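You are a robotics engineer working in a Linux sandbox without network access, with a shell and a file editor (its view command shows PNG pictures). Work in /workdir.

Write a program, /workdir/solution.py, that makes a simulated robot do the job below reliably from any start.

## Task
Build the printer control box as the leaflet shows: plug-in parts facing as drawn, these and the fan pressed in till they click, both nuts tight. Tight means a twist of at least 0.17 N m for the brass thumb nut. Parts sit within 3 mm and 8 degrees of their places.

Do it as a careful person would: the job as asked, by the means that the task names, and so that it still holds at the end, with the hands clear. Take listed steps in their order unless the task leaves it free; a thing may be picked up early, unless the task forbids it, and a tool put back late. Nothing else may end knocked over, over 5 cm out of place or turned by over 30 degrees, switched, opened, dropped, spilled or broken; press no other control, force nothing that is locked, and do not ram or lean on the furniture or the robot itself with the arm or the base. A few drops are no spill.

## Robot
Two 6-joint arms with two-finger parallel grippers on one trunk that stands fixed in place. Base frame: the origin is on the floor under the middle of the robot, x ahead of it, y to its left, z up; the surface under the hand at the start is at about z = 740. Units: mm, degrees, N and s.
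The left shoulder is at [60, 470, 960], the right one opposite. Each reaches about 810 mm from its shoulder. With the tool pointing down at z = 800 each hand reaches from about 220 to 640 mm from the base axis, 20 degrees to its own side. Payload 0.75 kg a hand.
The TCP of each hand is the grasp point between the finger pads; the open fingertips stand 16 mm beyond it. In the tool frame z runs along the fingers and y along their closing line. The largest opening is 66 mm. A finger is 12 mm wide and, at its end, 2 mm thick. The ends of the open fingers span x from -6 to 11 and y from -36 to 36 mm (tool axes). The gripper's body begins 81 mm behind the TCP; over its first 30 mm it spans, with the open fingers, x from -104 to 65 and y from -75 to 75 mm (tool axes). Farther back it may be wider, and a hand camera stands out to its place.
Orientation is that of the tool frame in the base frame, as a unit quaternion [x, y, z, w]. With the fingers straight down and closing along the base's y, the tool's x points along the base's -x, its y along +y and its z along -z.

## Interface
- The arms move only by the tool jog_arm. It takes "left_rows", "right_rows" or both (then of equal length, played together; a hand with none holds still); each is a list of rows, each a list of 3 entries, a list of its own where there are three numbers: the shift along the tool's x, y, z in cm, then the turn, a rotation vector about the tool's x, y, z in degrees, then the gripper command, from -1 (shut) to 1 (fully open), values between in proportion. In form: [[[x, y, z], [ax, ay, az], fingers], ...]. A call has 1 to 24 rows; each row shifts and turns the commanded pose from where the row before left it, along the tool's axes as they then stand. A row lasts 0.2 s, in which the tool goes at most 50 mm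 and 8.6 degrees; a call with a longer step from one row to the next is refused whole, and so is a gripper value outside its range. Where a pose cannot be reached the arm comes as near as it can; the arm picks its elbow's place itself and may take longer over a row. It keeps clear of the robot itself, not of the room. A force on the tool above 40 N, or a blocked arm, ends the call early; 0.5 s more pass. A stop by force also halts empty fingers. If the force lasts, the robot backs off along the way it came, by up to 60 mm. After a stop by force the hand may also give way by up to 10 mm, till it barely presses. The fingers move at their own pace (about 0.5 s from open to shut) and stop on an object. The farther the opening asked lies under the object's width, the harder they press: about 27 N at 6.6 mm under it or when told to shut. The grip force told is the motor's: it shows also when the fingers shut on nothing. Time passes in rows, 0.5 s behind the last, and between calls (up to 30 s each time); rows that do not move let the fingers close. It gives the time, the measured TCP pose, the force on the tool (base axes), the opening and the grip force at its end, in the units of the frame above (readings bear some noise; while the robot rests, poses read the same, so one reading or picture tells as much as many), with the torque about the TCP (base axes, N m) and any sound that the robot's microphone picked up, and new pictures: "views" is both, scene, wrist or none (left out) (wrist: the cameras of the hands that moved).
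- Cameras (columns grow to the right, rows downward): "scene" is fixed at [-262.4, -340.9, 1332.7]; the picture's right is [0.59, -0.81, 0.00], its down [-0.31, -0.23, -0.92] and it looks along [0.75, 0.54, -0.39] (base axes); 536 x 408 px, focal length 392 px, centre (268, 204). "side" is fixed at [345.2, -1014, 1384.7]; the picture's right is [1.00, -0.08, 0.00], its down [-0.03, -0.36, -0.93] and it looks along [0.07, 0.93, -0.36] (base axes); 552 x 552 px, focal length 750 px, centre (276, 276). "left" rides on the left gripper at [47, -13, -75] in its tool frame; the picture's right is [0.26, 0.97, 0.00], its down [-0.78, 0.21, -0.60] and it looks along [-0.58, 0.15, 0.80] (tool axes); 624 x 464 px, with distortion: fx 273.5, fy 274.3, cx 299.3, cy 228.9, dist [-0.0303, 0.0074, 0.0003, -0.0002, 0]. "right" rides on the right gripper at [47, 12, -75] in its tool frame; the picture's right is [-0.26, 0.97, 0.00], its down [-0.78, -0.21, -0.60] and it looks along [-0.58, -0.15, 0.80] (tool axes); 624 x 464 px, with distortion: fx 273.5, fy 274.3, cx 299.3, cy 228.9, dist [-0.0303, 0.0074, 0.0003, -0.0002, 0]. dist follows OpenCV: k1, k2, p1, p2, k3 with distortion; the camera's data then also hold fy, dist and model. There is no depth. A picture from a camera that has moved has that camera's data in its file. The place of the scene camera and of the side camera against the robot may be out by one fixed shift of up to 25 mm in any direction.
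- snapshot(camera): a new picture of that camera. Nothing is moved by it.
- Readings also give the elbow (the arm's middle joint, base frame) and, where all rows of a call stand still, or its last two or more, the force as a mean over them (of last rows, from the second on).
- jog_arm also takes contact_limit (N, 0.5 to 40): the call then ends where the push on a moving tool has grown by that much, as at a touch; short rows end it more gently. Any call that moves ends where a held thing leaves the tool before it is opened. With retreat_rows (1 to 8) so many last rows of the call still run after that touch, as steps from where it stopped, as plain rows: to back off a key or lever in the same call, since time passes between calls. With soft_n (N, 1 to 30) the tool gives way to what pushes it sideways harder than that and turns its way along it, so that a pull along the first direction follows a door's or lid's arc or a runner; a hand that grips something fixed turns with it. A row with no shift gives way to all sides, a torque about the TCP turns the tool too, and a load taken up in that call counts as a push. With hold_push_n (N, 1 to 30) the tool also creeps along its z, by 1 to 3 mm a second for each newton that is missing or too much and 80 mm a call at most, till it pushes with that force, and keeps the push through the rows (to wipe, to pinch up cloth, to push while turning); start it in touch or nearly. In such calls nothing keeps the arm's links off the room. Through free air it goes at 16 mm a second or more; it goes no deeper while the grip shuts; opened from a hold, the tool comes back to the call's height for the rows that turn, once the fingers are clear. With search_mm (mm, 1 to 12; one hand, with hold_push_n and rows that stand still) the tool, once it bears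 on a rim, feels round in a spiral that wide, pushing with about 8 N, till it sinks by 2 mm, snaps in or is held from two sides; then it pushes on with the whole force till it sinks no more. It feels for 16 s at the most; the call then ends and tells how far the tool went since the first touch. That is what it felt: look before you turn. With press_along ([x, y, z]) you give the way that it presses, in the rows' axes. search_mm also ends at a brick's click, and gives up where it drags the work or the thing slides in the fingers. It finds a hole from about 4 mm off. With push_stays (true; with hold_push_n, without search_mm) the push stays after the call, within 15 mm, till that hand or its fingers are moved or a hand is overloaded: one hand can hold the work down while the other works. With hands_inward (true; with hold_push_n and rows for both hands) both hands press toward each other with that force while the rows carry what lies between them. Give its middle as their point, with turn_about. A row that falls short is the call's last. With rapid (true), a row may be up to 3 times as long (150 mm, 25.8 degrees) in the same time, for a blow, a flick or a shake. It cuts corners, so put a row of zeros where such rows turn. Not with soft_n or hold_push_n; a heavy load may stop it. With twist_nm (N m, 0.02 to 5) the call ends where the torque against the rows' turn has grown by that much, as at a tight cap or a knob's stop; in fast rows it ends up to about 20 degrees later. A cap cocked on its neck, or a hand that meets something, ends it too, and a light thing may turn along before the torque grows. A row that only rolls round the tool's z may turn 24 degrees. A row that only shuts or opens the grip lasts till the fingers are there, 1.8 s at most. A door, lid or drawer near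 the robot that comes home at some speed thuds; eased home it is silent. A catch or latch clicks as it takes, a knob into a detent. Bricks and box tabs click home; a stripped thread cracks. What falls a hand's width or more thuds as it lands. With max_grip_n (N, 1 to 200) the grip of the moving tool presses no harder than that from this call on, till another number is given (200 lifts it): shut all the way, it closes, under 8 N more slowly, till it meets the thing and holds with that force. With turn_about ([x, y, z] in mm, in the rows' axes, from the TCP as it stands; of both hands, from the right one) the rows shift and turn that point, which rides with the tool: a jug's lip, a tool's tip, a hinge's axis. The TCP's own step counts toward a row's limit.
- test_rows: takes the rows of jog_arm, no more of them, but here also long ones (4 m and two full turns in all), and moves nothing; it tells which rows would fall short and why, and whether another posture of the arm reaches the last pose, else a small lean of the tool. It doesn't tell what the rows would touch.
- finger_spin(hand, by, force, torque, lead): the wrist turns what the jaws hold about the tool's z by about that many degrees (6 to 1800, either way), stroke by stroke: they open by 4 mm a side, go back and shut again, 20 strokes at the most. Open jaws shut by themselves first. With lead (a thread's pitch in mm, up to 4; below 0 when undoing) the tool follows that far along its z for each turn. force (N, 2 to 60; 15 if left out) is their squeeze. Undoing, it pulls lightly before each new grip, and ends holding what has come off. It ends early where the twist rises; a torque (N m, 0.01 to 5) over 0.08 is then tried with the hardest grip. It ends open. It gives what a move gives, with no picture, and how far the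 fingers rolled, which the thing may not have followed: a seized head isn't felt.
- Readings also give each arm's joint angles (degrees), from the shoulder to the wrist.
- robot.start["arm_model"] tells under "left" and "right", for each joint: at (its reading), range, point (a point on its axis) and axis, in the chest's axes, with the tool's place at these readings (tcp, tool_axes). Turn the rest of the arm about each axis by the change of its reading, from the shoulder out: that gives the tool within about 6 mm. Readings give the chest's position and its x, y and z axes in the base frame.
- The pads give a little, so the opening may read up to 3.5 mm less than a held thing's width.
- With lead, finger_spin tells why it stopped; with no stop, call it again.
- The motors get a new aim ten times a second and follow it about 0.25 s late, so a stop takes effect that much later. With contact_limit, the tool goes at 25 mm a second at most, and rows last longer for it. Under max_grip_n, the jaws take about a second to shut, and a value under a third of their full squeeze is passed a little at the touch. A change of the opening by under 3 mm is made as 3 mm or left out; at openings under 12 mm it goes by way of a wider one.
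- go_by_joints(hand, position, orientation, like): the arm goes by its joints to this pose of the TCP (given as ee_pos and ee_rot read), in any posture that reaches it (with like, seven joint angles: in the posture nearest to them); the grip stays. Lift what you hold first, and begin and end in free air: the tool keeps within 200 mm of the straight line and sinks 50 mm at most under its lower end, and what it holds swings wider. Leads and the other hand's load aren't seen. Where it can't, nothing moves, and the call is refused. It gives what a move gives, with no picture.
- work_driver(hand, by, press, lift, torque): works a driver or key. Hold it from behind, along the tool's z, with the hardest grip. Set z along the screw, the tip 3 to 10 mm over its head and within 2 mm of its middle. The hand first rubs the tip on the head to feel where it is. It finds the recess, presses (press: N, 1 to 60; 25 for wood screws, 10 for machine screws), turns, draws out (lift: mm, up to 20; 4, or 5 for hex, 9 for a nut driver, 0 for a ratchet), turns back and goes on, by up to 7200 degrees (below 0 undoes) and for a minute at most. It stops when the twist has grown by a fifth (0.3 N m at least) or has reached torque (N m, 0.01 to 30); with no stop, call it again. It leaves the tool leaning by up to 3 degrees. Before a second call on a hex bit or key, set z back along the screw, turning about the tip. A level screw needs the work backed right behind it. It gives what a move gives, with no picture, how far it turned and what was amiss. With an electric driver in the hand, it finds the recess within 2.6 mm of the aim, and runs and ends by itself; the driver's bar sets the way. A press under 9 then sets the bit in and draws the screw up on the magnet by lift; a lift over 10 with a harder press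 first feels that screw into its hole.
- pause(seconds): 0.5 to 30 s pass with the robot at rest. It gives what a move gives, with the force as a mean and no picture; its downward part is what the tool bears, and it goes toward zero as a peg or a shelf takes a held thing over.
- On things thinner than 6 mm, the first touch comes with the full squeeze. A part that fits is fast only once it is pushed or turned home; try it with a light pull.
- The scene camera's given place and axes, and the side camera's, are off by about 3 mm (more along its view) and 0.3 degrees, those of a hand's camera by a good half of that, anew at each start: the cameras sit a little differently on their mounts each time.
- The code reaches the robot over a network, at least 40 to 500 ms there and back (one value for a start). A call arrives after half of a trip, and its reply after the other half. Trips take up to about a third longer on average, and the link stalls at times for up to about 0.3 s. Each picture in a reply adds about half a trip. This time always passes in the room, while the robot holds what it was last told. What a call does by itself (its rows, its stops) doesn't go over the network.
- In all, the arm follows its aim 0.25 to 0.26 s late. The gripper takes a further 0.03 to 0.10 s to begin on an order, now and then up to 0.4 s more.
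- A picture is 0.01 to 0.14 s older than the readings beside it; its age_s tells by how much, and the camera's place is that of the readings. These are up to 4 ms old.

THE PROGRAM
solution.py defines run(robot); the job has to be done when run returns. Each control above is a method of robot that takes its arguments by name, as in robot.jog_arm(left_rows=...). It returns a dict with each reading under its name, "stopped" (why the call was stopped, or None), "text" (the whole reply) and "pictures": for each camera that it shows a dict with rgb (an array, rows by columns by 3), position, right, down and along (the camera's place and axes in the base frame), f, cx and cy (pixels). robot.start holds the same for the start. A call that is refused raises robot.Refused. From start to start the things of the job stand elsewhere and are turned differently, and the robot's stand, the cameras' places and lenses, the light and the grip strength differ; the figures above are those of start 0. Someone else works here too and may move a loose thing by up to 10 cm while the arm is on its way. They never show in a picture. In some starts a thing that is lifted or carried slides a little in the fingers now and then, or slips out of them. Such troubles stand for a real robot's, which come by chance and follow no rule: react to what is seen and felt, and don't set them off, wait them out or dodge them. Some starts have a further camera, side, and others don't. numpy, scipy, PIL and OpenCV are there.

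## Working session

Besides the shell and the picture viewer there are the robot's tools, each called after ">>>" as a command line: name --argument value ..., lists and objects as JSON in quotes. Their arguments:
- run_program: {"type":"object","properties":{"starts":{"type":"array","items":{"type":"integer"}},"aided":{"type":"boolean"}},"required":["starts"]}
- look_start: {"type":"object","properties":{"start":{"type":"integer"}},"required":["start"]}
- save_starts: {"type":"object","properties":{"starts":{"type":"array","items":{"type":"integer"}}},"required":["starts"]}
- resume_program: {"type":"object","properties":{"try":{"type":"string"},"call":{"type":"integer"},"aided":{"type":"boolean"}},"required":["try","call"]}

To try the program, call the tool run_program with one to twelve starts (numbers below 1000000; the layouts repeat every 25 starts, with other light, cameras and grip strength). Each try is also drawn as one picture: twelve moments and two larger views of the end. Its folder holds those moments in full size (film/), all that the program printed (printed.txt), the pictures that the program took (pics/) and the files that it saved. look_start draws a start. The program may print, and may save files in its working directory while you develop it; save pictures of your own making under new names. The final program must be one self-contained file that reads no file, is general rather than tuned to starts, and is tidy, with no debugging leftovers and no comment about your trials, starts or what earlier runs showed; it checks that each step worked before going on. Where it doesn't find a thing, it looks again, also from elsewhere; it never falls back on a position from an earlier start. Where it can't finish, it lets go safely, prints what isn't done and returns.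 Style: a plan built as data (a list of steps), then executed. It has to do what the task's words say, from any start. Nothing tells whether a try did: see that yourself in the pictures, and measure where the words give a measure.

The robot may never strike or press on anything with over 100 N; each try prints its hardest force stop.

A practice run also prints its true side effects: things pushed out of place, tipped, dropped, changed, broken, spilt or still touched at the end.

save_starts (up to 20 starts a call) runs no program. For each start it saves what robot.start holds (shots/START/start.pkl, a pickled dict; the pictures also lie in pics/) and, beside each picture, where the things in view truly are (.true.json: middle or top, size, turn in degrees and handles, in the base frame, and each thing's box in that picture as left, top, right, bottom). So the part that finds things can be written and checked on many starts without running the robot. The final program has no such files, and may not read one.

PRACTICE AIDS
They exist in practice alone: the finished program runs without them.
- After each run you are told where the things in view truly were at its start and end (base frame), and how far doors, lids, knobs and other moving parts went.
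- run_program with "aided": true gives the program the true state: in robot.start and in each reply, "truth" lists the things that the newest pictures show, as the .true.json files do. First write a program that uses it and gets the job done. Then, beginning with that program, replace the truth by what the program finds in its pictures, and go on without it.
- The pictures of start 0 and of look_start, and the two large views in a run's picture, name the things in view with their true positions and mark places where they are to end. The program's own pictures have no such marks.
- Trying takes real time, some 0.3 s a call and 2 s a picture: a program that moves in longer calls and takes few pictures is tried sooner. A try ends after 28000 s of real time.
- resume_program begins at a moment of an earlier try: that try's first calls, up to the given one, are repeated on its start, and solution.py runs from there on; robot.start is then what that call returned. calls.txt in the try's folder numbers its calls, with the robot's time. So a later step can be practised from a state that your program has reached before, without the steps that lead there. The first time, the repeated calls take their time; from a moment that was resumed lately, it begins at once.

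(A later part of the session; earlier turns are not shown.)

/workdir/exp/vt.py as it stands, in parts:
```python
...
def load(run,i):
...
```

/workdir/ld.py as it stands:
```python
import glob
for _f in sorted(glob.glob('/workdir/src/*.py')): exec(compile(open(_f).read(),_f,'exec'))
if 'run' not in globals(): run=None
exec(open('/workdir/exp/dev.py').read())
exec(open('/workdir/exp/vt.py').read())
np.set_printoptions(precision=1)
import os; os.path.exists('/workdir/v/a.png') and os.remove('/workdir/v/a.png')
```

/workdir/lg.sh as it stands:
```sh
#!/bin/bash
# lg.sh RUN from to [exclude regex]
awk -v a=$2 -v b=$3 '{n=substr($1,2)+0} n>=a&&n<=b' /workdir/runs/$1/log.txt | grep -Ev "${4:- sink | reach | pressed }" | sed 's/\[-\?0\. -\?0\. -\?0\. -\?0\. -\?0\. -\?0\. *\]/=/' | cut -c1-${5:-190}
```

```bash
cd /workdir; cat src/h_finder.py
```

```text
# ---------------------------------------------------------------- finding the things

CELL = 4.0
GROUND = np.dstack(np.meshgrid(np.arange(160, 900, CELL), np.arange(-640, 700, CELL), indexing="ij"))
DRIFT = spread(1.5, 0.5)
LYING_FLAT = spread((1e3, 1e3, 0.3), (0.1, 0.1, 1e3))

# Big things: their main colour (None: any but the bench's), and the usual heights of that colour and of their origin.
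BIG = {"case": ("black", 8, 0), "main board": ("circuit", 17, 17.6), "hood": ("grey", 35, 8),
       "module board": (None, 8, 0), "hood board": (None, 8, 0)}
# Small parts: how many there are and the colours they are spotted by.
SMALL = {"driver": (4, ("blue", "purple")), "blue fuse": (1, ("blue",)), "red fuse": (1, ("red",)),
         "fan": (1, ("black",)), "nut": (2, ("brass",)), "green plug": (1, ("green",)),
         "orange plug": (1, ("orange",)), "radio": (1, ("black",))}
LOOK_ALIKES = [("blue", "purple"), ("red", "orange", "brass"), ("green", "circuit"), ("black", "circuit", "purple", "blue")]
# The turns about its own z after which a part looks and fits the same.
SYMMETRY = {"red fuse": 180, "blue fuse": 180, "fan": 90, "nut": 30, "hood": 180}
# The wire holes or shield that mark a front: places across it, its y, the mark's height and that of a plain strip.
MARKS = {"green plug": ((-7.6, -2.5, 2.5, 7.6), -6, 13.8, 18.6), "orange plug": ((-2.5, 2.5), -6, 13.8, 18.6),
         "radio": ((-4, 0, 4), -2, 15, 24)}
SIDES_DOWN = [pose(), turn(x=180), turn(x=90), turn(y=90), turn(x=-90), turn(y=-90)]


def ground_map(views, layers, height):
    """One layer of each view laid on a level and averaged, steep views counting most; and where any view sees."""
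    points = np.dstack([GROUND, np.full(GROUND.shape[:2], BENCH + height)])
    total = weights = 0
    for view, layer in zip(views, layers):
        pixels = view.pixels(points)
        weight = view.shows(pixels) * unit(points - view.camera[:3, 3])[..., 2] ** 8
        total, weights = total + weight * sample(layer.astype(np.float32), pixels), weights + weight
    return total / (weights + 1e-6), weights > 0.003


def peaks(score, count, apart):
    """The cells with the highest scores, each this far from the others."""
    score, cells = score.copy(), []
    for _ in range(count):
        cells.append(np.unravel_index(score.argmax(), score.shape))
        score[norm(GROUND - GROUND[cells[-1]]) < apart] = -np.inf
    return cells


def rectangles(kind, views, front, near, count):
    """The likeliest poses of a big thing: where its colour fills its outline and ends there."""
    colour, height, level = BIG[kind]
    chance, seen = ground_map(views, [view.chance[..., COLOUR[colour or "wood"]] for view in views], height)
    if not colour:
        chance = np.clip(1.2 - 2 * chance, -0.2, 1)
    evidence = ((chance - 0.4) * seen * (GROUND[..., 0] > front)).astype(np.float32)
    spots = CELL * (np.indices((91, 91)).transpose(1, 2, 0) - 45)
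    yaws, scores = np.arange(-180, 0, 5), []
    for yaw in yaws:
        outside = (np.abs(spots @ turn(z=yaw)[:2, :2]) - SHAPES[kind].half[:2]).max(-1)
        scores.append(cv2.filter2D(evidence, -1, np.select([outside < 0, outside < 24], [1.0, -1.0])))
    best, turns = np.where(near, np.max(scores, axis=0), -1e9), yaws[np.argmax(scores, axis=0)]
    return [shift(*GROUND[cell], BENCH + level) @ turn(z=turns[cell]) for cell in peaks(best, count, 45)]


def fit_views(shape, T, covariance, views, reaches=(6, 4, 3, 2, 2)):
    """Fits a shape to several pictures in turn; the last one has the most say."""
    fits = []
    for view in views:
        fits.append(view.fit(shape, T, covariance + DRIFT, reaches))
        T, covariance = fits[-1].T, fits[-1].covariance
    return Fit(T, covariance, *np.mean([(fit.edges, fit.colours, fit.area) for fit in fits], axis=0))


def calibrate(hands, sightings):
    """Finds each joint's hidden offset and the things' poses so that all sightings agree."""
    unknowns = hands + list(dict.fromkeys(thing for _, thing, _ in sightings))
    slots = {one: 6 * k + np.arange(6) for k, one in enumerate(unknowns)}
    for round_ in range(10):
        knowledge, pull = np.eye(6 * len(unknowns)) * 1e-4, np.zeros(6 * len(unknowns))
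        terms = [(slots[hand], np.eye(6), -hand.offsets, spread((0.7, 0.7, 1), 2.2)) for hand in hands]
        for thing in unknowns[len(hands):]:
            miss = gap(thing.T, levelled(thing.T, BENCH + BIG[thing.kind][2]))
            if thing.kind == "case" or (len(sightings) > 5 and norm(miss[3:]) < 1.3 and abs(miss[2]) < 5.5):
                terms.append((slots[thing], np.eye(6), miss, LYING_FLAT))
        for shot, thing, fit in sightings:
            chain, q = shot.hand.chain, shot.reading + shot.hand.offsets
            seen = fit.moved(chain.forward(q))
            miss, covariance = gap(seen.T, thing.T), 4 * seen.covariance + spread(0.7, 0.25)
            doubt = 1 + (round_ > 1) * miss @ np.linalg.solve(covariance, miss) / 12
            terms.append((np.r_[slots[shot.hand], slots[thing]], np.c_[chain.jacobian(q, fit.T[:3, 3]), -np.eye(6)],
                          miss, covariance * doubt))
        for slot, J, miss, covariance in terms:
            knowledge[np.ix_(slot, slot)] += J.T @ np.linalg.solve(covariance, J)
            pull[slot] += J.T @ np.linalg.solve(covariance, miss)
        step = np.linalg.solve(knowledge, pull)
        for hand in hands:
            hand.offsets = hand.offsets + step[slots[hand]]
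        for thing in unknowns[len(hands):]:
            thing.T = nudge(thing.T, step[slots[thing]])


def levelled(T, height):
    return shift(T[0, 3], T[1, 3], height) @ turn(z=heading(T[:3, 0]))


def mark_evidence(kind, T, views):
    """Above zero where the pictures show a part's mark on the face that T makes its front, below where not."""
    across, y, mark, plain = MARKS[kind]
    evidence = 0.0
    for view in views:
        pixels = view.pixels(carry(T, [[(x, y, z) for x in across] for z in (mark, plain)]))
        facing = -T[:3, 1] @ unit(view.camera[:3, 3] - carry(T, (0, y, mark)))
        if facing > 0.25 and view.shows(pixels).all():
            ratio = np.divide(*sample(view.image, pixels).max(2).mean(1) + 10)
            evidence += facing * np.clip(4 * (ratio - 1.3) if kind == "radio" else 5 * (0.75 - ratio), -1, 1)
    return evidence


class Finder:
    """Looks over the bench with the hand cameras and enters what it finds."""

    def __init__(self, bench, hands):
        self.bench, self.hands = bench, hands
        self.shots = []

    def views(self, shots):
        return [shot.hand.view(shot) for shot in shots]

    def call(self, hand):
        """Gets the other hand out of this one's way."""
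        for other in self.hands:
            if other is not hand:
                other.park()
        return hand

    def nearest_hand(self, point):
        return self.call(min(self.hands, key=lambda hand: norm(point - hand.chain.shoulder)))

    def sweep(self, twist=0):
        """Pictures of the whole working area from high above."""
        shots = []
        for hand in self.hands:
            side = np.sign(hand.chain.shoulder[1])
            self.call(hand).jaws = FULL_OPENING
            for x, y, yaw in ((300, 400, -70), (440, 420, 15), (550, 400, -20), (540, 230, 20),
                              (440, 230, -25), (430, 70, -10), (310, 120, -90)):
                hand.move(shift(x, side * y, BENCH + 200) @ turn(z=side * (yaw + twist)) @ DOWN)
                shots.append(hand.shoot())
        return shots

    def survey(self):
        for hand in self.hands:
            hand.step(shift(z=4) @ hand.tool)
        self.shots = self.sweep()
        for hand in self.hands:
            images = [shot.image for shot in self.shots if shot.hand is hand]
            hand.camera.balance(images)
            hand.camera.calibrate(images, FULL_OPENING)
        self.find_front()
        self.guess_big_things()
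        self.bench.obstacles.append(obstacle(box("black", (0, 1000), 1400, (0, BENCH + 50))[1]))
        sightings = []
        for hand in self.hands[::-1]:
            near = min(self.bench.all("main board", "hood"), key=lambda thing: norm(thing.middle - hand.chain.shoulder))
            for thing, count in ((near, 6), (self.bench.one("case"), 3)):
                self.sight(self.call(hand), thing, count, sightings)
        self.bench.obstacles.pop()
        self.find_front()
        self.find_boards()
        self.find_obstacles()

    def find_front(self):
        views = self.views(self.shots)
        wood, seen = ground_map(views, [view.chance[..., COLOUR["wood"]] for view in views], 0)
        step = np.convolve(((wood - 0.5) * seen).sum(1) / (seen.sum(1) + 20), np.repeat([1, -1], 6), "same")
        self.bench.front = GROUND[np.argmax(step[:len(step) // 2]), 0, 0] - CELL / 2

    def guess_big_things(self):
        views = self.views(self.shots)
        for kind in ("main board", "hood", "case"):
            guesses = rectangles(kind, views, self.bench.front + 20, True, 1)
            self.bench.things.append(Thing(kind, guesses[0]))
            log('guess', kind, brief(guesses[0]))  # dev
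        self.find_obstacles()

    def find_obstacles(self):
        """Whatever else covers a good patch of the bench is taken to be tall."""
        views = self.views(self.shots)
        bare, seen = ground_map(views, [view.chance[..., [COLOUR["wood"], COLOUR["fibre"]]].sum(-1) for view in views], 0)
        foreign = seen & (bare < 0.65) & (GROUND[..., 0] > self.bench.front + 60) & ~self.surroundings(45)
        foreign &= np.abs(GROUND[..., 1] - self.bench.one("case").T[1, 3]) < 560
        count, labels = cv2.connectedComponents(cv2.morphologyEx(foreign.astype(np.uint8), cv2.MORPH_OPEN, np.ones((15, 15))))
        del self.bench.obstacles[1:]
        for label in range(1, count):
            corners = cv2.approxPolyDP(cv2.convexHull(GROUND[labels == label].astype(np.float32)), 4, True)[:, 0]
            self.bench.obstacles.append(obstacle([(x + rise / 2, y, BENCH + rise) for x, y in corners for rise in (0, 280)]))
            log('obstacle', corners.min(0), corners.max(0))  # dev

    def surroundings(self, margin):
        """The cells of the bench that lie under the big things or this near to them."""
        covered = np.any([thing.covers(GROUND, margin) for thing in self.bench.all(*BIG)], axis=0)
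        return covered & (GROUND[..., 0] > self.bench.front + 6)

    def locate(self, thing, view, within):
        """The best fit in one picture of a big thing that may lie this far from where it is entered."""
        near = norm(GROUND - thing.T[:2, 3]) < within
        starts = [thing.T] + [T @ turn(z=flip) for T in rectangles(thing.kind, [view], self.bench.front, near, 1) for flip in (0, 180)]
        fits = [view.fit(thing.shape, T @ shift(z=rise), spread(15, 5), (16, 12, 8, 5, 3, 2, 2))
                for T in starts for rise in (0, 12)]
        return max(fits, key=lambda fit: fit.merit * fit.edges * (1 + 0.04 * fit.T[:3, 0] @ thing.T[:3, 0]))

    def sight(self, hand, thing, count, sightings):
        """Looks at a big thing in unlike postures, which shows where it is and how the joints are off."""
        postures, found = [], 0
        for _ in range(2 * count):
            poses, directions = hand.viewpoints(thing.middle, 230)
            joints = hand.chain.solve(poses) / (15, 15, 20, 25, 25, 70)
            novelty = np.min([norm(joints - q) for q in postures], axis=0) if postures else 10 * directions[:, 2]
            probe = hand.view(self.shots[0]._replace(opening=FULL_OPENING))
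            shares = np.array([probe.share(thing.shape, probe.camera @ inverse(T @ hand.camera.mount) @ thing.T) for T in poses])
            shot = hand.shoot_from(poses, 30 * np.maximum(0.92 - shares, 0) + 10 * (directions[:, 2] < 0.72) - novelty)
            postures.append(hand.joints / (15, 15, 20, 25, 25, 70))
            self.shots.append(shot)
            fit = self.locate(thing, hand.view(shot), 130)
            log('sight', hand.name, thing.kind, fit.edges, fit.colours, gap(thing.T, fit.T))  # dev
            if fit.edges > 0.5 and fit.colours > 0.5:
                if norm(gap(thing.T, fit.T)) > 25 + 25 * (found < 2):
                    sightings[:] = [one for one in sightings if one[1] is not thing]
                    thing.T = fit.T
                sightings.append((shot, thing, fit.moved(inverse(hand.tool))))
                calibrate(self.hands, sightings)
                found += 1
                if found == count:
                    return
        if not found:
            raise Trouble("the %s was not found" % thing.kind)

    def find_boards(self):
        """Finds the two flat boards that the parts were laid out on."""
        whole = [view.past(self.bench.all("case")) for view in self.views(self.shots)]
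        views = [view.past(self.bench.things) for view in whole]
        for kind, load in (("module board", "main board"), ("hood board", "hood")):
            fits = []
            for T in rectangles(kind, whole, self.bench.front, norm(GROUND - self.bench.one(load).T[:2, 3]) < 150, 3):
                best = sorted(views, key=lambda view: view.share(SHAPES[kind], T) / norm(gap(view.camera, T)[:3]))[-5:]
                fits += [fit_views(SHAPES[kind], T @ turn(z=flip), spread((8, 8, 0), (0, 0, 4)), best, (10, 6, 3, 2, 2))
                         for flip in (0, 180)]
            log(kind, np.array([100 * f.edges * f.colours for f in fits]))  # dev
            best = max(fits, key=lambda fit: fit.edges * fit.colours * (1 + 0.07 * fit.T[0, 1]))
            self.bench.things.append(Thing(kind, levelled(best.T, BENCH)))

    def candidates(self, kind):
        """Places where the part's colour shows and no known thing accounts for it, the likeliest first."""
        keys = SMALL[kind][1]
        alike = [COLOUR[name] for name in next(names for names in LOOK_ALIKES if keys[0] in names)]
        views = self.views(self.shots)
        layers = [view.chance[..., [COLOUR[key] for key in keys]].max(-1)
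                  * ~widen(np.isin(view.backdrop(self.bench.things)[1], alike), 4) for view in views]
        heights = np.maximum(self.bench.level(GROUND) - BENCH, 6) + 7
        chance, size = ground_map(views, layers, heights)[0], SHAPES[kind].half.max() / CELL
        score = cv2.GaussianBlur(chance, (0, 0), size / 2) - 1.5 * cv2.GaussianBlur(chance, (0, 0), 2 * size)
        points = np.c_[GROUND.reshape(-1, 2), np.full(score.size, BENCH + 5)]
        score *= (self.bench.room(points, self.bench.things, 0) > 20).reshape(score.shape)
        score *= 0.5 * self.surroundings(60) + 0.5 * self.surroundings(150)
        return [np.r_[GROUND[cell], BENCH + heights[cell]] for cell in peaks(score, 8, 22) if score[cell] > 0.05]

    def close_views(self, point):
        """Two near pictures of a place from unlike directions; those at hand are used again."""
        views, sides = [], []
        for shot in self.shots[::-1]:
            camera = shot.hand.chain.forward(shot.reading + shot.hand.offsets) @ shot.hand.camera.mount
            side = camera[:3, 3] - point
            if len(views) < 2 and norm(side) < 185 and angle(side, UP) < 45 and all(angle(side, s) > 30 for s in sides):
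                view = shot.hand.view(shot)
                if view.shows(view.pixels(point + box("black", 40, 40, 20)[1])).all():
                    views.append(view)
                    sides.append(side)
        while len(views) < 2:
            views.append(self.close_view(point, sides))
            sides.append(views[-1].camera[:3, 3] - point)
        return views

    def close_view(self, point, sides, distance=155):
        """A new picture of a place, slantwise and from another direction than these."""
        hand = self.nearest_hand(point)
        poses, directions = hand.viewpoints(point, distance)
        alike = sum(np.maximum(45 - angle(directions, side), 0) for side in sides)
        self.shots.append(hand.shoot_from(poses, hand.travel(poses) + np.abs(angle(directions, UP) - 30) / 4
                                          + alike / 3 + 10 * self.blocked(point, directions)))
        return hand.view(self.shots[-1])

    def blocked(self, point, directions):
        return np.any([self.bench.room(point + reach * directions) < 8 for reach in (28, 42)], axis=0)

    def recognise(self, kind, point, views):
        """The best fit of a small part near a point, whichever way it lies."""
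        shape, keys = SHAPES[kind], [COLOUR[key] for key in SMALL[kind][1]]
        known = [thing for thing in self.bench.all(*SMALL) if norm(thing.middle - point) < 70]
        views = [view.past(known, 1) for view in views]
        point = self.colour_middle(keys, point, views, shape.half.max() + 4)
        anchor = np.concatenate([face for face, colour in zip(shape.faces, shape.colours) if colour in keys]).mean(0)
        level, best = self.bench.level(point), []
        for tilt, favour in ((3, 1.15), (15, 1)):
            fits = []
            for side, yaw in itertools.product(SIDES_DOWN[:{360: 6, 180: 4}.get(SYMMETRY.get(kind, 360), 3)], range(0, 360, 30)):
                T = turn(z=yaw) @ side @ pose(-anchor)
                height = level - carry(T, shape.corners)[:, 2].min() if tilt < 5 else point[2]
                T = pose(views[0].on_level(views[0].pixels(point), height)) @ T
                fits.append((views[0].fit(shape, T, spread((4, 4, 2), (tilt, tilt, 15)), (10, 6, 4)), side))
            fits.sort(key=lambda one: -one[0].merit)
            for fit, side in fits[:12]:
                fit = fit_views(shape, fit.T, spread(2, (tilt, tilt, 12)), views[::-1])
                fit = fit_views(shape, fit.T, spread(1, (tilt / 2, tilt / 2, 6)), views, (4, 3, 2, 2))
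                best.append((fit.merit * favour * (1.1 if side[2, 2] == 1 else 1), fit))
        return max(best, key=lambda one: one[0])[1]

    @staticmethod
    def colour_middle(keys, point, views, radius):
        """Where the lines of sight through the middles of the coloured patches near a point meet."""
        for _ in range(4):
            knowledge, pull = np.eye(3) * 0.02, point * 0.02
            for view in views:
                rows, columns = np.nonzero((view.chance[..., keys].max(-1) > 0.5) & ~view.hidden)
                rays = unit(view.lens.rays[rows, columns] @ view.camera[:3, :3].T)
                rays = rays[norm(np.cross(rays, point - view.camera[:3, 3])) < radius]
                if len(rays):
                    across = np.eye(3) - np.outer(*[unit(rays.mean(0))] * 2)
                    knowledge, pull = knowledge + across, pull + across @ view.camera[:3, 3]
            point = np.linalg.solve(knowledge, pull)
        return point

    def search(self, kind):
        """Enters the missing parts of this kind that the pictures at hand lead to; tells whether all are there."""
        count, keys = SMALL[kind]
        for point in self.candidates(kind) if len(self.bench.all(kind)) < count else []:
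            if any(norm(thing.middle - point) < 13 for thing in self.bench.all(*SMALL)):
                continue
            try:
                views = self.close_views(point)
            except Trouble:
                continue
            rivals = [other for other in SMALL if other == kind or keys[0] == SMALL[other][1][0] == "blue"]
            fits = {other: self.recognise(other, point, views) for other in rivals}
            found, fit = max(fits.items(), key=lambda item: item[1].merit)
            log('search', kind, point, [(k, round(float(f.edges), 2), round(float(f.colours), 2), int(f.merit)) for k, f in fits.items()])  # dev
            halo = views[-1].past(self.bench.all("case", "main board", *SMALL)).halo(SHAPES[found], fit.T, [COLOUR[key] for key in keys])
            overlap = -self.bench.room(carry(fit.T, SHAPES[found].points), floor=0).min()
            log('   halo', halo, overlap)  # dev
            if fit.edges - halo > 0.3 and fit.colours > 0.55 and overlap < 6 and len(self.bench.all(found)) < SMALL[found][0]:
                self.bench.things.append(Thing(found, fit.T))
                if found in MARKS:
                    self.tell_front(self.bench.things[-1])
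                self.settle(self.bench.things[-1])
            if len(self.bench.all(kind)) == count:
                break
        return len(self.bench.all(kind)) == count

    def settle(self, thing):
        """Enters a part at the height where it just touches what it lies on."""
        level = self.bench.level(thing.middle)
        if abs(thing.bottom - level) < 4:
            thing.T = shift(z=level - thing.bottom) @ thing.T
        elif thing.bottom < BENCH + 4:
            thing.T = shift(z=BENCH - thing.bottom) @ thing.T

    def find_parts(self, *needed):
        """Enters the small parts that are missing, with new sweeps while any of these kinds is."""
        for twist in (None, 12, -15):
            if twist or not self.shots:
                self.shots = self.sweep(twist or 0)
            if not [kind for kind in SMALL if not self.search(kind) and kind in needed]:
                break

    def find_again(self, thing):
        """Looks for a thing that is not where it was entered: first round that place, then everywhere."""
        point = np.r_[thing.middle[:2], self.bench.level(thing.middle) + 15]
        self.shots = []
        if thing.kind in BIG:
            return self.follow_big(thing)
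        self.bench.things.remove(thing)
        self.close_view(point, [self.close_view(point, [], 230).camera[:3, 3] - point], 230)
        self.find_parts(thing.kind)

    def follow_big(self, thing):
        sides = []
        for distance in (260, 320, 260, 320):
            view = self.close_view(thing.middle, sides, distance)
            sides.append(view.camera[:3, 3] - thing.middle)
            fit = self.locate(thing, view, 160)
            if fit.edges > 0.5 and fit.colours > 0.5:
                moved, thing.T = norm(gap(thing.T, fit.T)), fit.T
                if moved < 10:
                    return
        raise Trouble("the %s was not found again" % thing.kind)

    def tell_front(self, thing):
        """Turns the entry of a plug or the radio so that its front is where pictures show its mark."""
        turns = [turn(z=yaw) for yaw in range(0, 360, 90 if thing.kind == "orange plug" else 180)]
        views = []
        for _ in range(4):
            hand = self.nearest_hand(thing.middle)
            poses, directions = hand.viewpoints(thing.middle, 150)
            evidence = np.array([mark_evidence(thing.kind, thing.T @ one, views) for one in turns])
            fronts = np.array([-(thing.T @ one)[:3, 1] for one in turns])
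            unseen = (np.abs(evidence) < 0.3) & (fronts[:, 2] > -0.55)
            if np.diff(np.sort(evidence))[-1] > 0.35 and not (unseen.any() and evidence.max() < 0.35):
                break
            news = np.clip(directions @ fronts[unseen if unseen.any() else fronts[:, 2] > -0.55].T, 0.25, 0.65).sum(1)
            self.shots.append(hand.shoot_from(poses, hand.travel(poses) - 30 * news + 10 * self.blocked(thing.middle, directions)))
            view = hand.view(self.shots[-1])
            seen = view.fit(thing.shape, thing.T, spread(2.5, 3))
            view.camera = thing.T @ inverse(seen.T) @ view.camera
            views.append(view)
        evidence = [mark_evidence(thing.kind, thing.T @ one, views) for one in turns]
        log('front', thing.kind, np.array(evidence) * 10, len(views))  # dev
        thing.T = thing.T @ turns[np.argmax(evidence)]
```

```bash
cd /workdir; grep -h "== STEP" runs/020_start1/log.txt | cut -c1-30 | tr '\n' ' '; echo; for s in 1 3 6; do echo S$s; grep -h "entered" runs/020_start$s/log.txt | sed 's/ case.*//; s/entered //' | cut -c1-130; done
```

```text
#0 == STEP 0 look over the ben #188 == STEP 1 draw the case w #208 == STEP 2 lay the main bo #255 == STEP 3 plug the driver #334 == STEP 4 plug the driver #420 == STEP 5 plug the driver #497 == STEP 6 plug the driver #648 == STEP 7 plug the radio  #764 == STEP 8 plug the red fu #871 == STEP 9 plug the blue f #1008 == STEP 10 plug the gree #1057 == STEP 11 plug the oran #1135 == STEP 12 put the hood  #1185 == STEP 13 set a nut on  #1279 == STEP 14 screw the lef #1431 == STEP 15 set a nut on  #1476 == STEP 16 screw the rig #1600 == STEP 17 press the fan #1646 == STEP 18 slide the box #1671 == STEP 19 take the hand 
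S1
#245 main board [0. 0.] 7.64 left [0.1 0.8 0.4] true [1. -1. 0.2] yaw0 tilt0
#321 driver [0. 0.] 6.16 left [-0. 0.1 -0.2] true [-0.3 -0.6 1.9] yaw0 tilt1
#409 driver [0. 0.] 4.46 left [0.4 -0.1 1.5] true [0.2 -0.6 1.9] yaw-1 tilt2
#484 driver [0. 0.] 5.13 left [0.3 -0.4 0.9] true [-0.2 -0.6 1.9] yaw-1 tilt1
#605 driver [0. 0.] 5.69 left [0.7 -0.2 0.2] true [0.3 -0.6 1.9] yaw0 tilt1
#755 radio [0. 0.] 2.62 left [0.3 -0.6 3.3] true [0.4 0. 4.4] yaw0 tilt1
#831 red fuse [0. 0.] 2.09 left [-0.3 0.6 4. ] true [-1.2 -0.4 7.9] yaw179 tilt9
#917 blue fuse [0. 0.] -1.11 left [0.4 8.7 7. ] true [0.4 7.6 10.9] yaw177 tilt8
#941 blue fuse [1. 0.] 1.76 left [0.3 4.4 4.3] true [0.4 3.6 7.9] yaw179 tilt4
#972 blue fuse [-1. 0.] 12.49 left [-9.8 22.4 -5.2] true [-8.4 15.4 0.9] yaw-179 tilt13
#1045 green plug [0. 0.] 2.77 left [0.1 1.1 3.3] true [0.2 0.4 4.9] yaw2 tilt2
#1125 orange plug [0. 0.] 2.33 left [0. 1. 3.6] true [-0.2 -0.6 4.9] yaw0 tilt2
#1175 hood [0. 0.] 13.91 left [0. 0.2 0.1] true [1. -1. 1.] yaw0 tilt0
#1268 nut [0. 0.] 5.71 left [2.5 -0.8 -0.7] true [-0.4 0. 0. ] yaw-121 tilt0
#1466 nut [0. 0.] 4.77 left [0.6 0.4 0.2] true [-0.3 -0.1 0. ] yaw-147 tilt0
#1635 fan [0. 0.] 5.58 left [-0.1 -0.4 3.1] true [-1. -1. 3.] yaw-89 tilt0
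S3
#253 main board [0. 0.] 6.81 left [-0.3 -0.8 1.1] true [1. -1. 0.2] yaw0 tilt0
#331 driver [0. 0.] 5.46 left [0.2 -0.1 0.5] true [0. 0. 2.9] yaw0 tilt0
#428 driver [0. 0.] 2.91 left [0.4 0.1 3.1] true [1. 0. 5.9] yaw0 tilt1
#569 driver [0. 0.] 5.87 left [-0.2 -0.4 0.1] true [-0. 0. 1.9] yaw0 tilt0
#687 driver [0. 0.] 1.45 left [0.2 -0.9 4.6] true [0. -1. 5.9] yaw0 tilt1
#703 driver [1. 0.] 3.92 left [0.6 -1.3 2.1] true [0. -1. 1.9] yaw0 tilt5
#775 radio [0. 0.] -1.40 left [0.8 -0.1 6.6] true [0.6 0. 5.4] yaw1 tilt1
#787 radio [1. 0.] -1.02 left [1.8 -0.2 6.9] true [0.6 0. 5.4] yaw1 tilt1
#800 radio [-1. 0.] -1.69 left [-0.4 -0.3 7.4] true [-1.4 0. 6.4] yaw1 tilt1
#812 radio [0. 0.9] -0.15 left [0.6 -1. 6.1] true [0.4 0. 4.4] yaw0 tilt1
#825 radio [0. -0.9] 1.35 left [0.5 -0.4 4.7] true [0.2 0. 4.4] yaw0 tilt1
#905 radio [0. 0.] -0.53 left [0.7 -0.9 6.2] true [-0.8 0. 5.4] yaw0 tilt1
#916 radio [1. 0.] -3.45 left [2. -0.3 9.5] true [-2. 0.1 8.4] yaw-1 tilt9
#928 radio [-1. 0.] 3.64 left [-0.7 -0.1 2.3] true [-5. 0.1 1.4] yaw-1 tilt9
#1211 red fuse [0. 0.] 1.74 left [1.1 -1. 4.3] true [0.5 -2.3 7.9] yaw-180 tilt9
#1225 red fuse [1. 0.] 1.99 left [0.4 0.5 4. ] true [0.5 -1.3 7.9] yaw-180 tilt9
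#1444 blue fuse [0. 0.] 1.74 left [0.7 -1. 4.3] true [0.2 -0.3 6.9] yaw-180 tilt2
#1537 blue fuse [0. 0.] -1.57 left [1.8 -2.5 7.9] true [2.2 -2.3 10.9] yaw-180 tilt7
#1549 blue fuse [1. 0.] -1.31 left [1. -2.9 7.2] true [1.2 -3.3 9.9] yaw-180 tilt7
#1648 green plug [0. 0.] 2.32 left [0.9 1. 3.7] true [0.9 0.6 4.9] yaw0 tilt2
#1933 orange plug [0. 0.] 3.07 left [-0. 1. 3.] true [0.3 1.6 6.9] yaw0 tilt1
#1988 hood [0. 0.] 14.22 left [1. 0.5 -0.2] true [1. 1. 1.] yaw0 tilt0
#2086 nut [0. 0.] 4.32 left [-0.7 0.2 0.6] true [-0.6 0. 0. ] yaw-151 tilt0
#2300 nut [0. 0.] 4.02 left [-1.3 -0.7 1. ] true [-1. -0. 0.] yaw-90 tilt0
#2483 fan [0. 0.] 4.21 left [0.4 0.8 4.4] true [1. 1. 4.] yaw90 tilt0
S6
#218 main board [0. 0.] 7.04 left [0.1 0.3 1. ] true [0. 0. 0.2] yaw-1 tilt0
#294 driver [0. 0.] 4.99 left [0.6 0.2 0.8] true [-0.3 -0.6 1.9] yaw-1 tilt5
#369 driver [0. 0.] 4.30 left [0.6 0.1 1.7] true [0.2 -0.6 1.9] yaw0 tilt1
#478 driver [0. 0.] 5.02 left [0.4 -0.3 0.9] true [0. 0. 1.9] yaw0 tilt1
#597 driver [0. 0.] 3.10 left [1.1 -0. 2.9] true [0. 0. 1.9] yaw1 tilt2
#671 radio [0. 0.] -0.22 left [1.3 0.6 6.1] true [0.6 0. 4.4] yaw1 tilt1
#686 radio [1. 0.] 2.52 left [1.8 0.5 3.4] true [-0.4 1. 2.4] yaw1 tilt1
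#726 red fuse [0. 0.] -0.01 left [0.1 -0.1 5.9] true [0. 0. 5.9] yaw-180 tilt3
#738 red fuse [1. 0.] 1.79 left [0.4 0.3 4.3] true [-1. 0. 4.9] yaw-180 tilt2
#754 red fuse [-1. 0.] 2.04 left [0.2 -1.1 3.9] true [0. 0. 4.9] yaw-180 tilt1
#866 blue fuse [0. 0.] 1.73 left [0.1 -2. 4.2] true [0. -1. 5.9] yaw-179 tilt6
#881 blue fuse [1. 0.] 1.86 left [0.2 0.7 4.1] true [0. -1. 5.9] yaw-178 tilt6
#991 green plug [0. 0.] 1.70 left [-0.4 -0.7 4.1] true [0.1 1. 4.9] yaw-1 tilt2
```

```bash
cd /workdir; ./lg.sh 020_start1 764 871 ' sink | reach ' 170; ./lg.sh 020_start6 690 770 ' sink | reach ' 170 | grep -E "way|press|snap|confirm"; ./lg.sh 020_start6 770 900 ' sink | reach ' 170 | grep -E "way|press|snap|confirm"
```

```text
#764 box main board 0.68 0.86 [-0.5 0.1 -0.1 0. -0.1 -0.1]
#764 confirm radio 0.51 0.98 [1.2 0.2 -3.6 0.1 -5.1 0.3] true [0.4 0. 0.4] yaw0 tilt1 case[351, 61]-89
#764 == STEP 8 plug the red fuse into socket 10A
#764 way red fuse 88 6.72 [('left', 19, 1, 0, [484, 214, 750], 90), ('left', 19, 54, 35, [319, 105, 753], 0)] 38
#767 see red fuse 0.84 0.93 [1.1 1. 0.6 -0.1 0.2 1.1]
#772 see red fuse 0.84 0.89 [0.1 -0.2 0.7 0.3 0.5 -0. ]
#774 grip 19 17.80
#779 in hand 0.85 0.82 0.85 0.82 [1.4 -0.3 0.3 0.3 2.8 0.1] 17.80
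#782 in hand 0.81 0.94 0.88 0.94 = 17.80
#794 see red fuse 0.77 0.95 [0.2 -0.5 -0.2 1.6 1.9 -0.2]
#794 way red fuse 88 4.15 [('left', 19, 53, 35, [319, 105, 753], 0)] 5
#797 see red fuse 0.98 0.92 [1.3 -0.2 0.9 -1.4 -1.7 0.6]
#804 see red fuse 0.96 0.88 [0.2 0.7 0.3 -0.4 -0.3 0.4]
#807 grip 19 17.80
#812 in hand 0.90 0.82 0.86 0.83 [-0.8 0. 0.3 -0.3 -1.2 -0.1] 17.80
#816 in hand 0.47 0.73 0.73 0.89 [2.3 0.1 3.2 0.3 10.1 -0.4] 17.80
#816 box main board 0.59 0.84 [-0.4 0.7 -0. -0.2 0.2 -0.1]
#820 in hand 0.42 0.91 0.59 0.77 = 17.80
#820 box main board 0.63 0.87 [0. -0.1 -0.1 0. -0. 0. ]
#831 entered red fuse [0. 0.] 2.09 left [-0.3 0.6 4. ] true [-1.2 -0.4 7.9] yaw179 tilt9 case[351, 61]-89
#832 pressed 6 [-0.4 0.5 3.9 0.3 -0.2 -0. ] [-1.0, 1.4, 15.3] False
#833 pressed 10 [-0.4 0.6 3.9 0.3 -0.2 0.1] [-1.1, -0.1, 18.8] False
#834 pressed 14 [-0.3 0.6 3.9 0.3 -0.2 0.1] [-4.4, 7.1, 22.3] False
#835 pressed 18 [-0.2 0.5 3.7 0.2 -0.3 0.1] [-3.0, 4.8, 25.0] False
#836 pressed 22 [-0.4 3.6 -2.4 1. 0.1 0.3] [-3.5, 10.2, 22.3] False
#837 pressed 26 [0.3 4.5 -4.4 1.2 0.2 0.3] [-5.2, 9.7, 32.5] False
#846 box main board 0.62 0.83 [-0.4 -0.3 -0.2 -0. 0.1 0.1]
#846 confirm red fuse 0.57 0.65 [-0.1 -0.1 -1.7 4. -1.4 0.5] true [-4.2 10.6 -0.1] yaw40 tilt102 case[351, 61]-89
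#850 box main board 0.59 0.92 [0.9 -0.6 0.2 0.5 -0.2 -0. ]
#863 pressed 6 [-1. 1.4 -8.5 0.3 0.2 -0.1] [3.0, -2.8, 6.5] False
#871 box main board 0.60 0.92 [-0. -0.3 -0.1 -0.2 -0. -0. ]
#871 confirm red fuse 0.52 0.79 [-0.3 -0.7 -5.2 0.1 2.5 1.8] true [-4.2 14.6 -0.1] yaw70 tilt86 case[351, 61]-89
#871 == STEP 9 plug the blue fuse into socket 15A
#871 way blue fuse 87 7.35 [('left', 19, 52, 35, [320, 80, 753], 0)] 13
#695 confirm radio 0.57 0.98 [0.9 0.1 -1.9 0.1 -3.7 1.4] true [-0.4 1. 0.4] yaw1 tilt1 case[395, 111]-90
#695 way red fuse 88 4.58 [('left', 19, 48, 40, [361, 160, 753], 0)] 5
#755 pressed 6 [0.1 -0.3 3.9 0.3 -0.4 -0.2] [-6.9, 9.3, 13.1] False
#756 pressed 10 [0.1 -1.7 3.4 0. -0.2 0.1] [-6.0, 9.2, 14.9] False
#757 pressed 14 [-0. -3.3 2.1 -0.3 -0.4 -0. ] [-1.2, -1.3, 17.7] False
#758 pressed 18 [-0.1 -4. -0.3 -0.3 -0.5 0. ] [-4.2, 4.6, 20.3] False
#759 pressed 22 [0. -4.4 -5.2 -0.6 -0.4 -0.2] [1.3, -5.0, 19.8] False
#767 confirm red fuse 0.59 0.96 [-0.7 -0. 0.8 7.8 -2. -0.3] true [0. -2. 3.9] yaw-180 tilt13 case[397, 109]-90
#779 pressed 6 [1.5 -2. 2.8 -0.5 -0.4 -0. ] [-0.9, 1.8, 15.3] False
#780 pressed 10 [1.4 -2. 2.8 -0.4 -0.4 -0. ] [3.5, -1.8, 18.2] False
#781 pressed 14 [1.5 -2. 2.7 -0.5 -0.4 -0. ] [3.0, -3.1, 24.4] False
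#782 pressed 18 [1.5 -2. 2.6 -0.5 -0.4 -0. ] [1.7, -1.1, 25.6] False
#783 pressed 22 [1.5 -1.9 2.6 -0.5 -0.4 -0. ] [3.0, -2.7, 28.2] False
#784 pressed 26 [1.5 -1.8 2.4 -0.5 -0.4 -0. ] [4.6, -4.8, 32.8] False
#785 !! ['heard: snap']
#785 pressed 30 [1.1 2.3 -1.6 0.2 -0.1 0. ] [2.9, 0.7, 31.2] True
#793 confirm red fuse 0.77 0.93 [-0.7 -0.7 -5.2 -5.5 0.6 0.6] true [0. 0. -0.1] yaw-179 tilt1 case[397, 109]-90
#793 way blue fuse 87 8.15 [('left', 19, 2, 0, [528, 372, 750], 90), ('left', 19, 54, 35, [362, 133, 753], 0)] 54
#828 way blue fuse 87 5.69 [('left', 19, 52, 35, [362, 133, 753], 0)] 10
#882 pressed 6 [0.2 -0.4 3.7 0.1 -0.3 0.2] [-9.4, 12.7, 13.0] False
#883 pressed 10 [0.4 -0.5 2.7 -0. -0.4 0.2] [2.9, -7.4, 14.0] False
#884 pressed 14 [-0.1 0.1 -1.6 -0.1 -0.6 -0.2] [7.9, -13.7, 17.4] False
#885 pressed 18 [-0.2 0.3 -2.6 -0.3 -0.8 -0.2] [9.9, -16.8, 19.1] False
#886 pressed 22 [-0.3 0.3 -2.6 -0.4 -1. -0.4] [9.7, -14.9, 23.1] False
#887 pressed 26 [-0.4 0.4 -2.7 -0.6 -1. -0.7] [10.5, -18.0, 25.3] False
#888 pressed 30 [-0.5 0.4 -2.7 -0.8 -1.1 -0.8] [10.8, -20.0, 26.2] False
#889 pressed 34 [-0.6 0.6 -2.7 -1.3 -1.3 -1.2] [10.8, -22.6, 30.3] False
#897 confirm blue fuse 0.58 0.92 [-0.9 0.2 0.1 4.2 2.2 0.1] true [-1. -1. 3.9] yaw-179 tilt7 case[398, 111]-90
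```

```bash
cd /workdir; cat fv.py; export OMP_NUM_THREADS=1 OPENBLAS_NUM_THREADS=1; python3 fv.py 3 150 3 020_start1:804,812,816,820,846
```

```text
# fv.py cols W scale run:n,n,... : overlays of logged fits
exec(open('/workdir/ld.py').read())
cols,W,s=int(sys.argv[1]),int(sys.argv[2]),float(sys.argv[3]); ims=[]
for spec in sys.argv[4:]:
    r,ns=spec.split(':'); F=fits(glob.glob(f'/workdir/runs/{r}*')[0].split('/')[-1])
    for n in map(int,ns.split(',')):
        n=min((d['n'] for d in F),key=lambda m:abs(m-n)); D=[d for d in F if d['n']==n]; d=D[0]
        ims.append(crop(fview(d),carry(d['T'],SHAPES[d['kind']].middle) if W<400 else carry(d['tool']@d['mount'],(0,0,100)),[(SHAPES[e['kind']],e['T']) for e in D],W,s)); cv2.putText(ims[-1],str(n),(3,14),0,.5,(255,0,0),2)
show(ims,cols)
```

View /workdir/v/a.png

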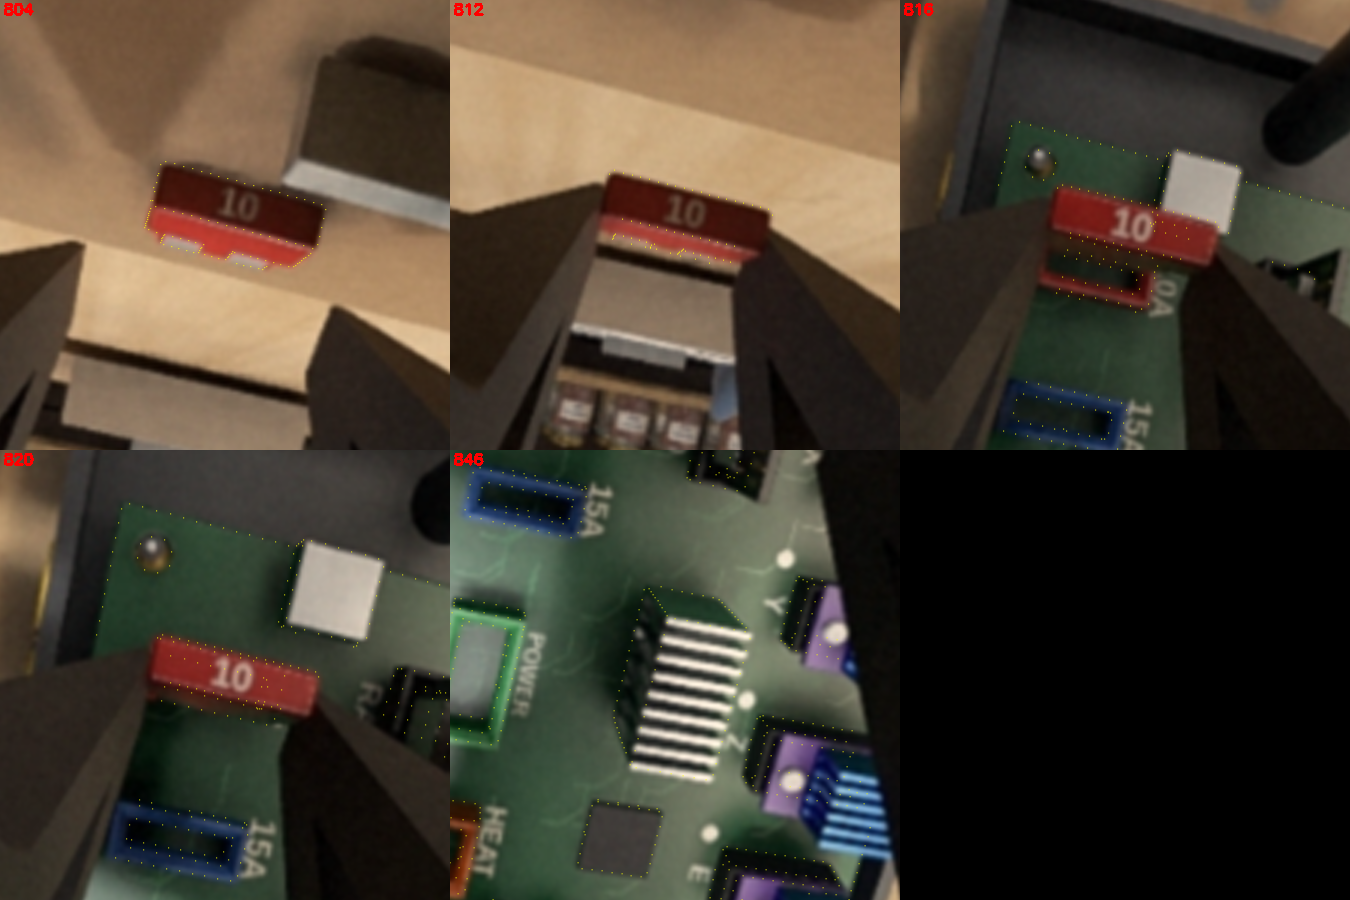

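```bash
cd /workdir; export OMP_NUM_THREADS=1 OPENBLAS_NUM_THREADS=1; for s in 1 3 6; do grep -h "in hand" runs/020_start$s/log.txt | awk -v s=$s '$6+$7>$4+$5+0.15{print s,$0}'; done | cut -c1-110; python3 - <<'E'
import pickle
t=pickle.load(open('/workdir/truth0.pkl','rb'))
for x in t[0]: 
    if x['name'] in('radio module','red blade fuse','green terminal plug','motor driver'): print({k:v for k,v in x.items() if k in('name','size','tilt','centre')})
E
python3 fv.py 4 120 3 020_start3:758,763,776,788,894 020_start6:654,660,672; grep -c . runs/020_start3/log.txt
```

```text
1 #357 in hand 0.52 0.83 0.80 0.85 [-1.2 -0.1 1.5 0.2 -2.4 1.2] 19.80
1 #816 in hand 0.47 0.73 0.73 0.89 [2.3 0.1 3.2 0.3 10.1 -0.4] 17.80
1 #890 in hand 0.17 0.79 0.71 0.81 [-4. 0. 1.2 -0. -14.3 0.4] 17.80
1 #928 in hand 0.40 0.77 0.53 0.80 [1.3 0.3 0.1 -0.3 3.1 -1.3] 17.80
1 #1255 in hand 0.16 0.81 0.60 0.81 [-1. -0.1 -1. -0.9 -2.8 0.8] 22.40
3 #316 in hand 0.45 0.84 0.58 0.89 [-1.6 -0.1 3. 1.9 1.7 0.6] 19.80
3 #558 in hand 0.43 0.88 0.57 0.93 [-1.5 0.1 2.9 1.2 2. 0.1] 19.80
3 #599 in hand 0.48 0.75 0.83 0.74 [0.3 0.1 1.5 -1.7 4.2 -0.9] 19.80
3 #691 in hand 0.46 0.93 0.63 0.93 [1. -0.2 -1.2 0.2 3.8 -0.1] 19.80
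3 #763 in hand 0.37 0.75 0.46 0.91 [-2.7 0.5 -2.2 -1.1 -8. -0.6] 20.00
3 #893 in hand 0.19 0.88 0.46 0.95 [-0.6 0.9 -1.7 -1.8 -3.7 -0.5] 19.80
3 #909 in hand 0.16 0.99 0.36 0.97 [6. 0.2 -3.1 -0.6 9.8 -1. ] 19.80
3 #1196 in hand 0.45 0.75 0.72 0.86 [2.6 0.1 3.4 0.1 10.9 0.4] 17.80
3 #1200 in hand 0.41 0.90 0.74 0.92 [-0.7 0.1 0. -0.1 -1.4 0.3] 17.80
3 #1526 in hand 0.40 0.73 0.62 0.70 [-1.8 -0. -0.1 0. -6.3 -0.2] 17.80
3 #1553 in hand 0.16 0.72 0.53 0.74 [-4.6 0.1 -5.4 -0. -21.5 0.1] 17.80
3 #1561 in hand 0.36 0.50 0.73 0.70 [4.6 -0.5 6.5 1.6 24.7 0.7] 17.80
3 #1596 in hand 0.82 0.77 0.97 0.78 [-1.1 -0.1 1.3 -0.6 -1.5 -0.4] 19.80
3 #1732 in hand 0.59 0.91 0.81 0.90 [1. 0.5 -1.4 -1.2 1.5 -0.3] 10.80
3 #1967 in hand 0.17 0.89 0.74 0.93 [-0.3 0.1 3.6 -0.1 0.3 -0.2] 46.10
3 #2074 in hand 0.13 0.75 0.90 0.79 [0.9 0. 2.8 -0.2 5. -0.1] 22.10
6 #278 in hand 0.48 0.88 0.66 0.91 [-0.2 -0.1 2.6 1.9 6.7 -0.4] 19.80
6 #324 in hand 0.64 0.90 0.81 0.89 [0.3 0.2 -1.1 -1.5 -2.1 0.3] 19.80
6 #466 in hand 0.59 0.88 0.77 0.91 [-1.9 0.1 2.4 0.7 -1.2 -0.3] 19.80
6 #659 in hand 0.19 0.89 0.42 0.95 [-0.6 0.4 -0.7 -1. -3. 0. ] 19.80
6 #743 in hand 0.33 0.83 0.50 0.81 [-0. 0. -0. -0. -0. 0.] 18.00
6 #855 in hand 0.28 0.88 0.58 0.83 [-3.5 0.2 -1.8 -0.2 -12.7 0.5] 18.00
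6 #977 in hand 0.25 0.51 0.51 0.58 [-0.2 -0.5 2.6 1.4 -0.6 -0.5] 10.80
{'name': 'motor driver', 'centre': [432.0, 511.0, 756.0], 'size': [15.0, 21.0, 21.0], 'tilt': 94}
{'name': 'motor driver', 'centre': [377.0, 510.0, 756.0], 'size': [15.0, 21.0, 21.0], 'tilt': 97}
{'name': 'motor driver', 'centre': [323.0, 507.0, 750.0], 'size': [15.0, 21.0, 21.0], 'tilt': 180}
{'name': 'motor driver', 'centre': [431.0, 299.0, 756.0], 'size': [15.0, 21.0, 21.0], 'tilt': 94}
{'name': 'red blade fuse', 'centre': [394.0, 324.0, 751.0], 'size': [5.0, 19.0, 19.0], 'tilt': 90}
{'name': 'green terminal plug', 'centre': [481.0, 25.0, 754.0], 'size': [21.0, 12.0, 21.0], 'tilt': 90}
{'name': 'radio module', 'centre': [357.0, 324.0, 762.0], 'size': [21.0, 6.0, 28.0], 'tilt': 0}
1085
```

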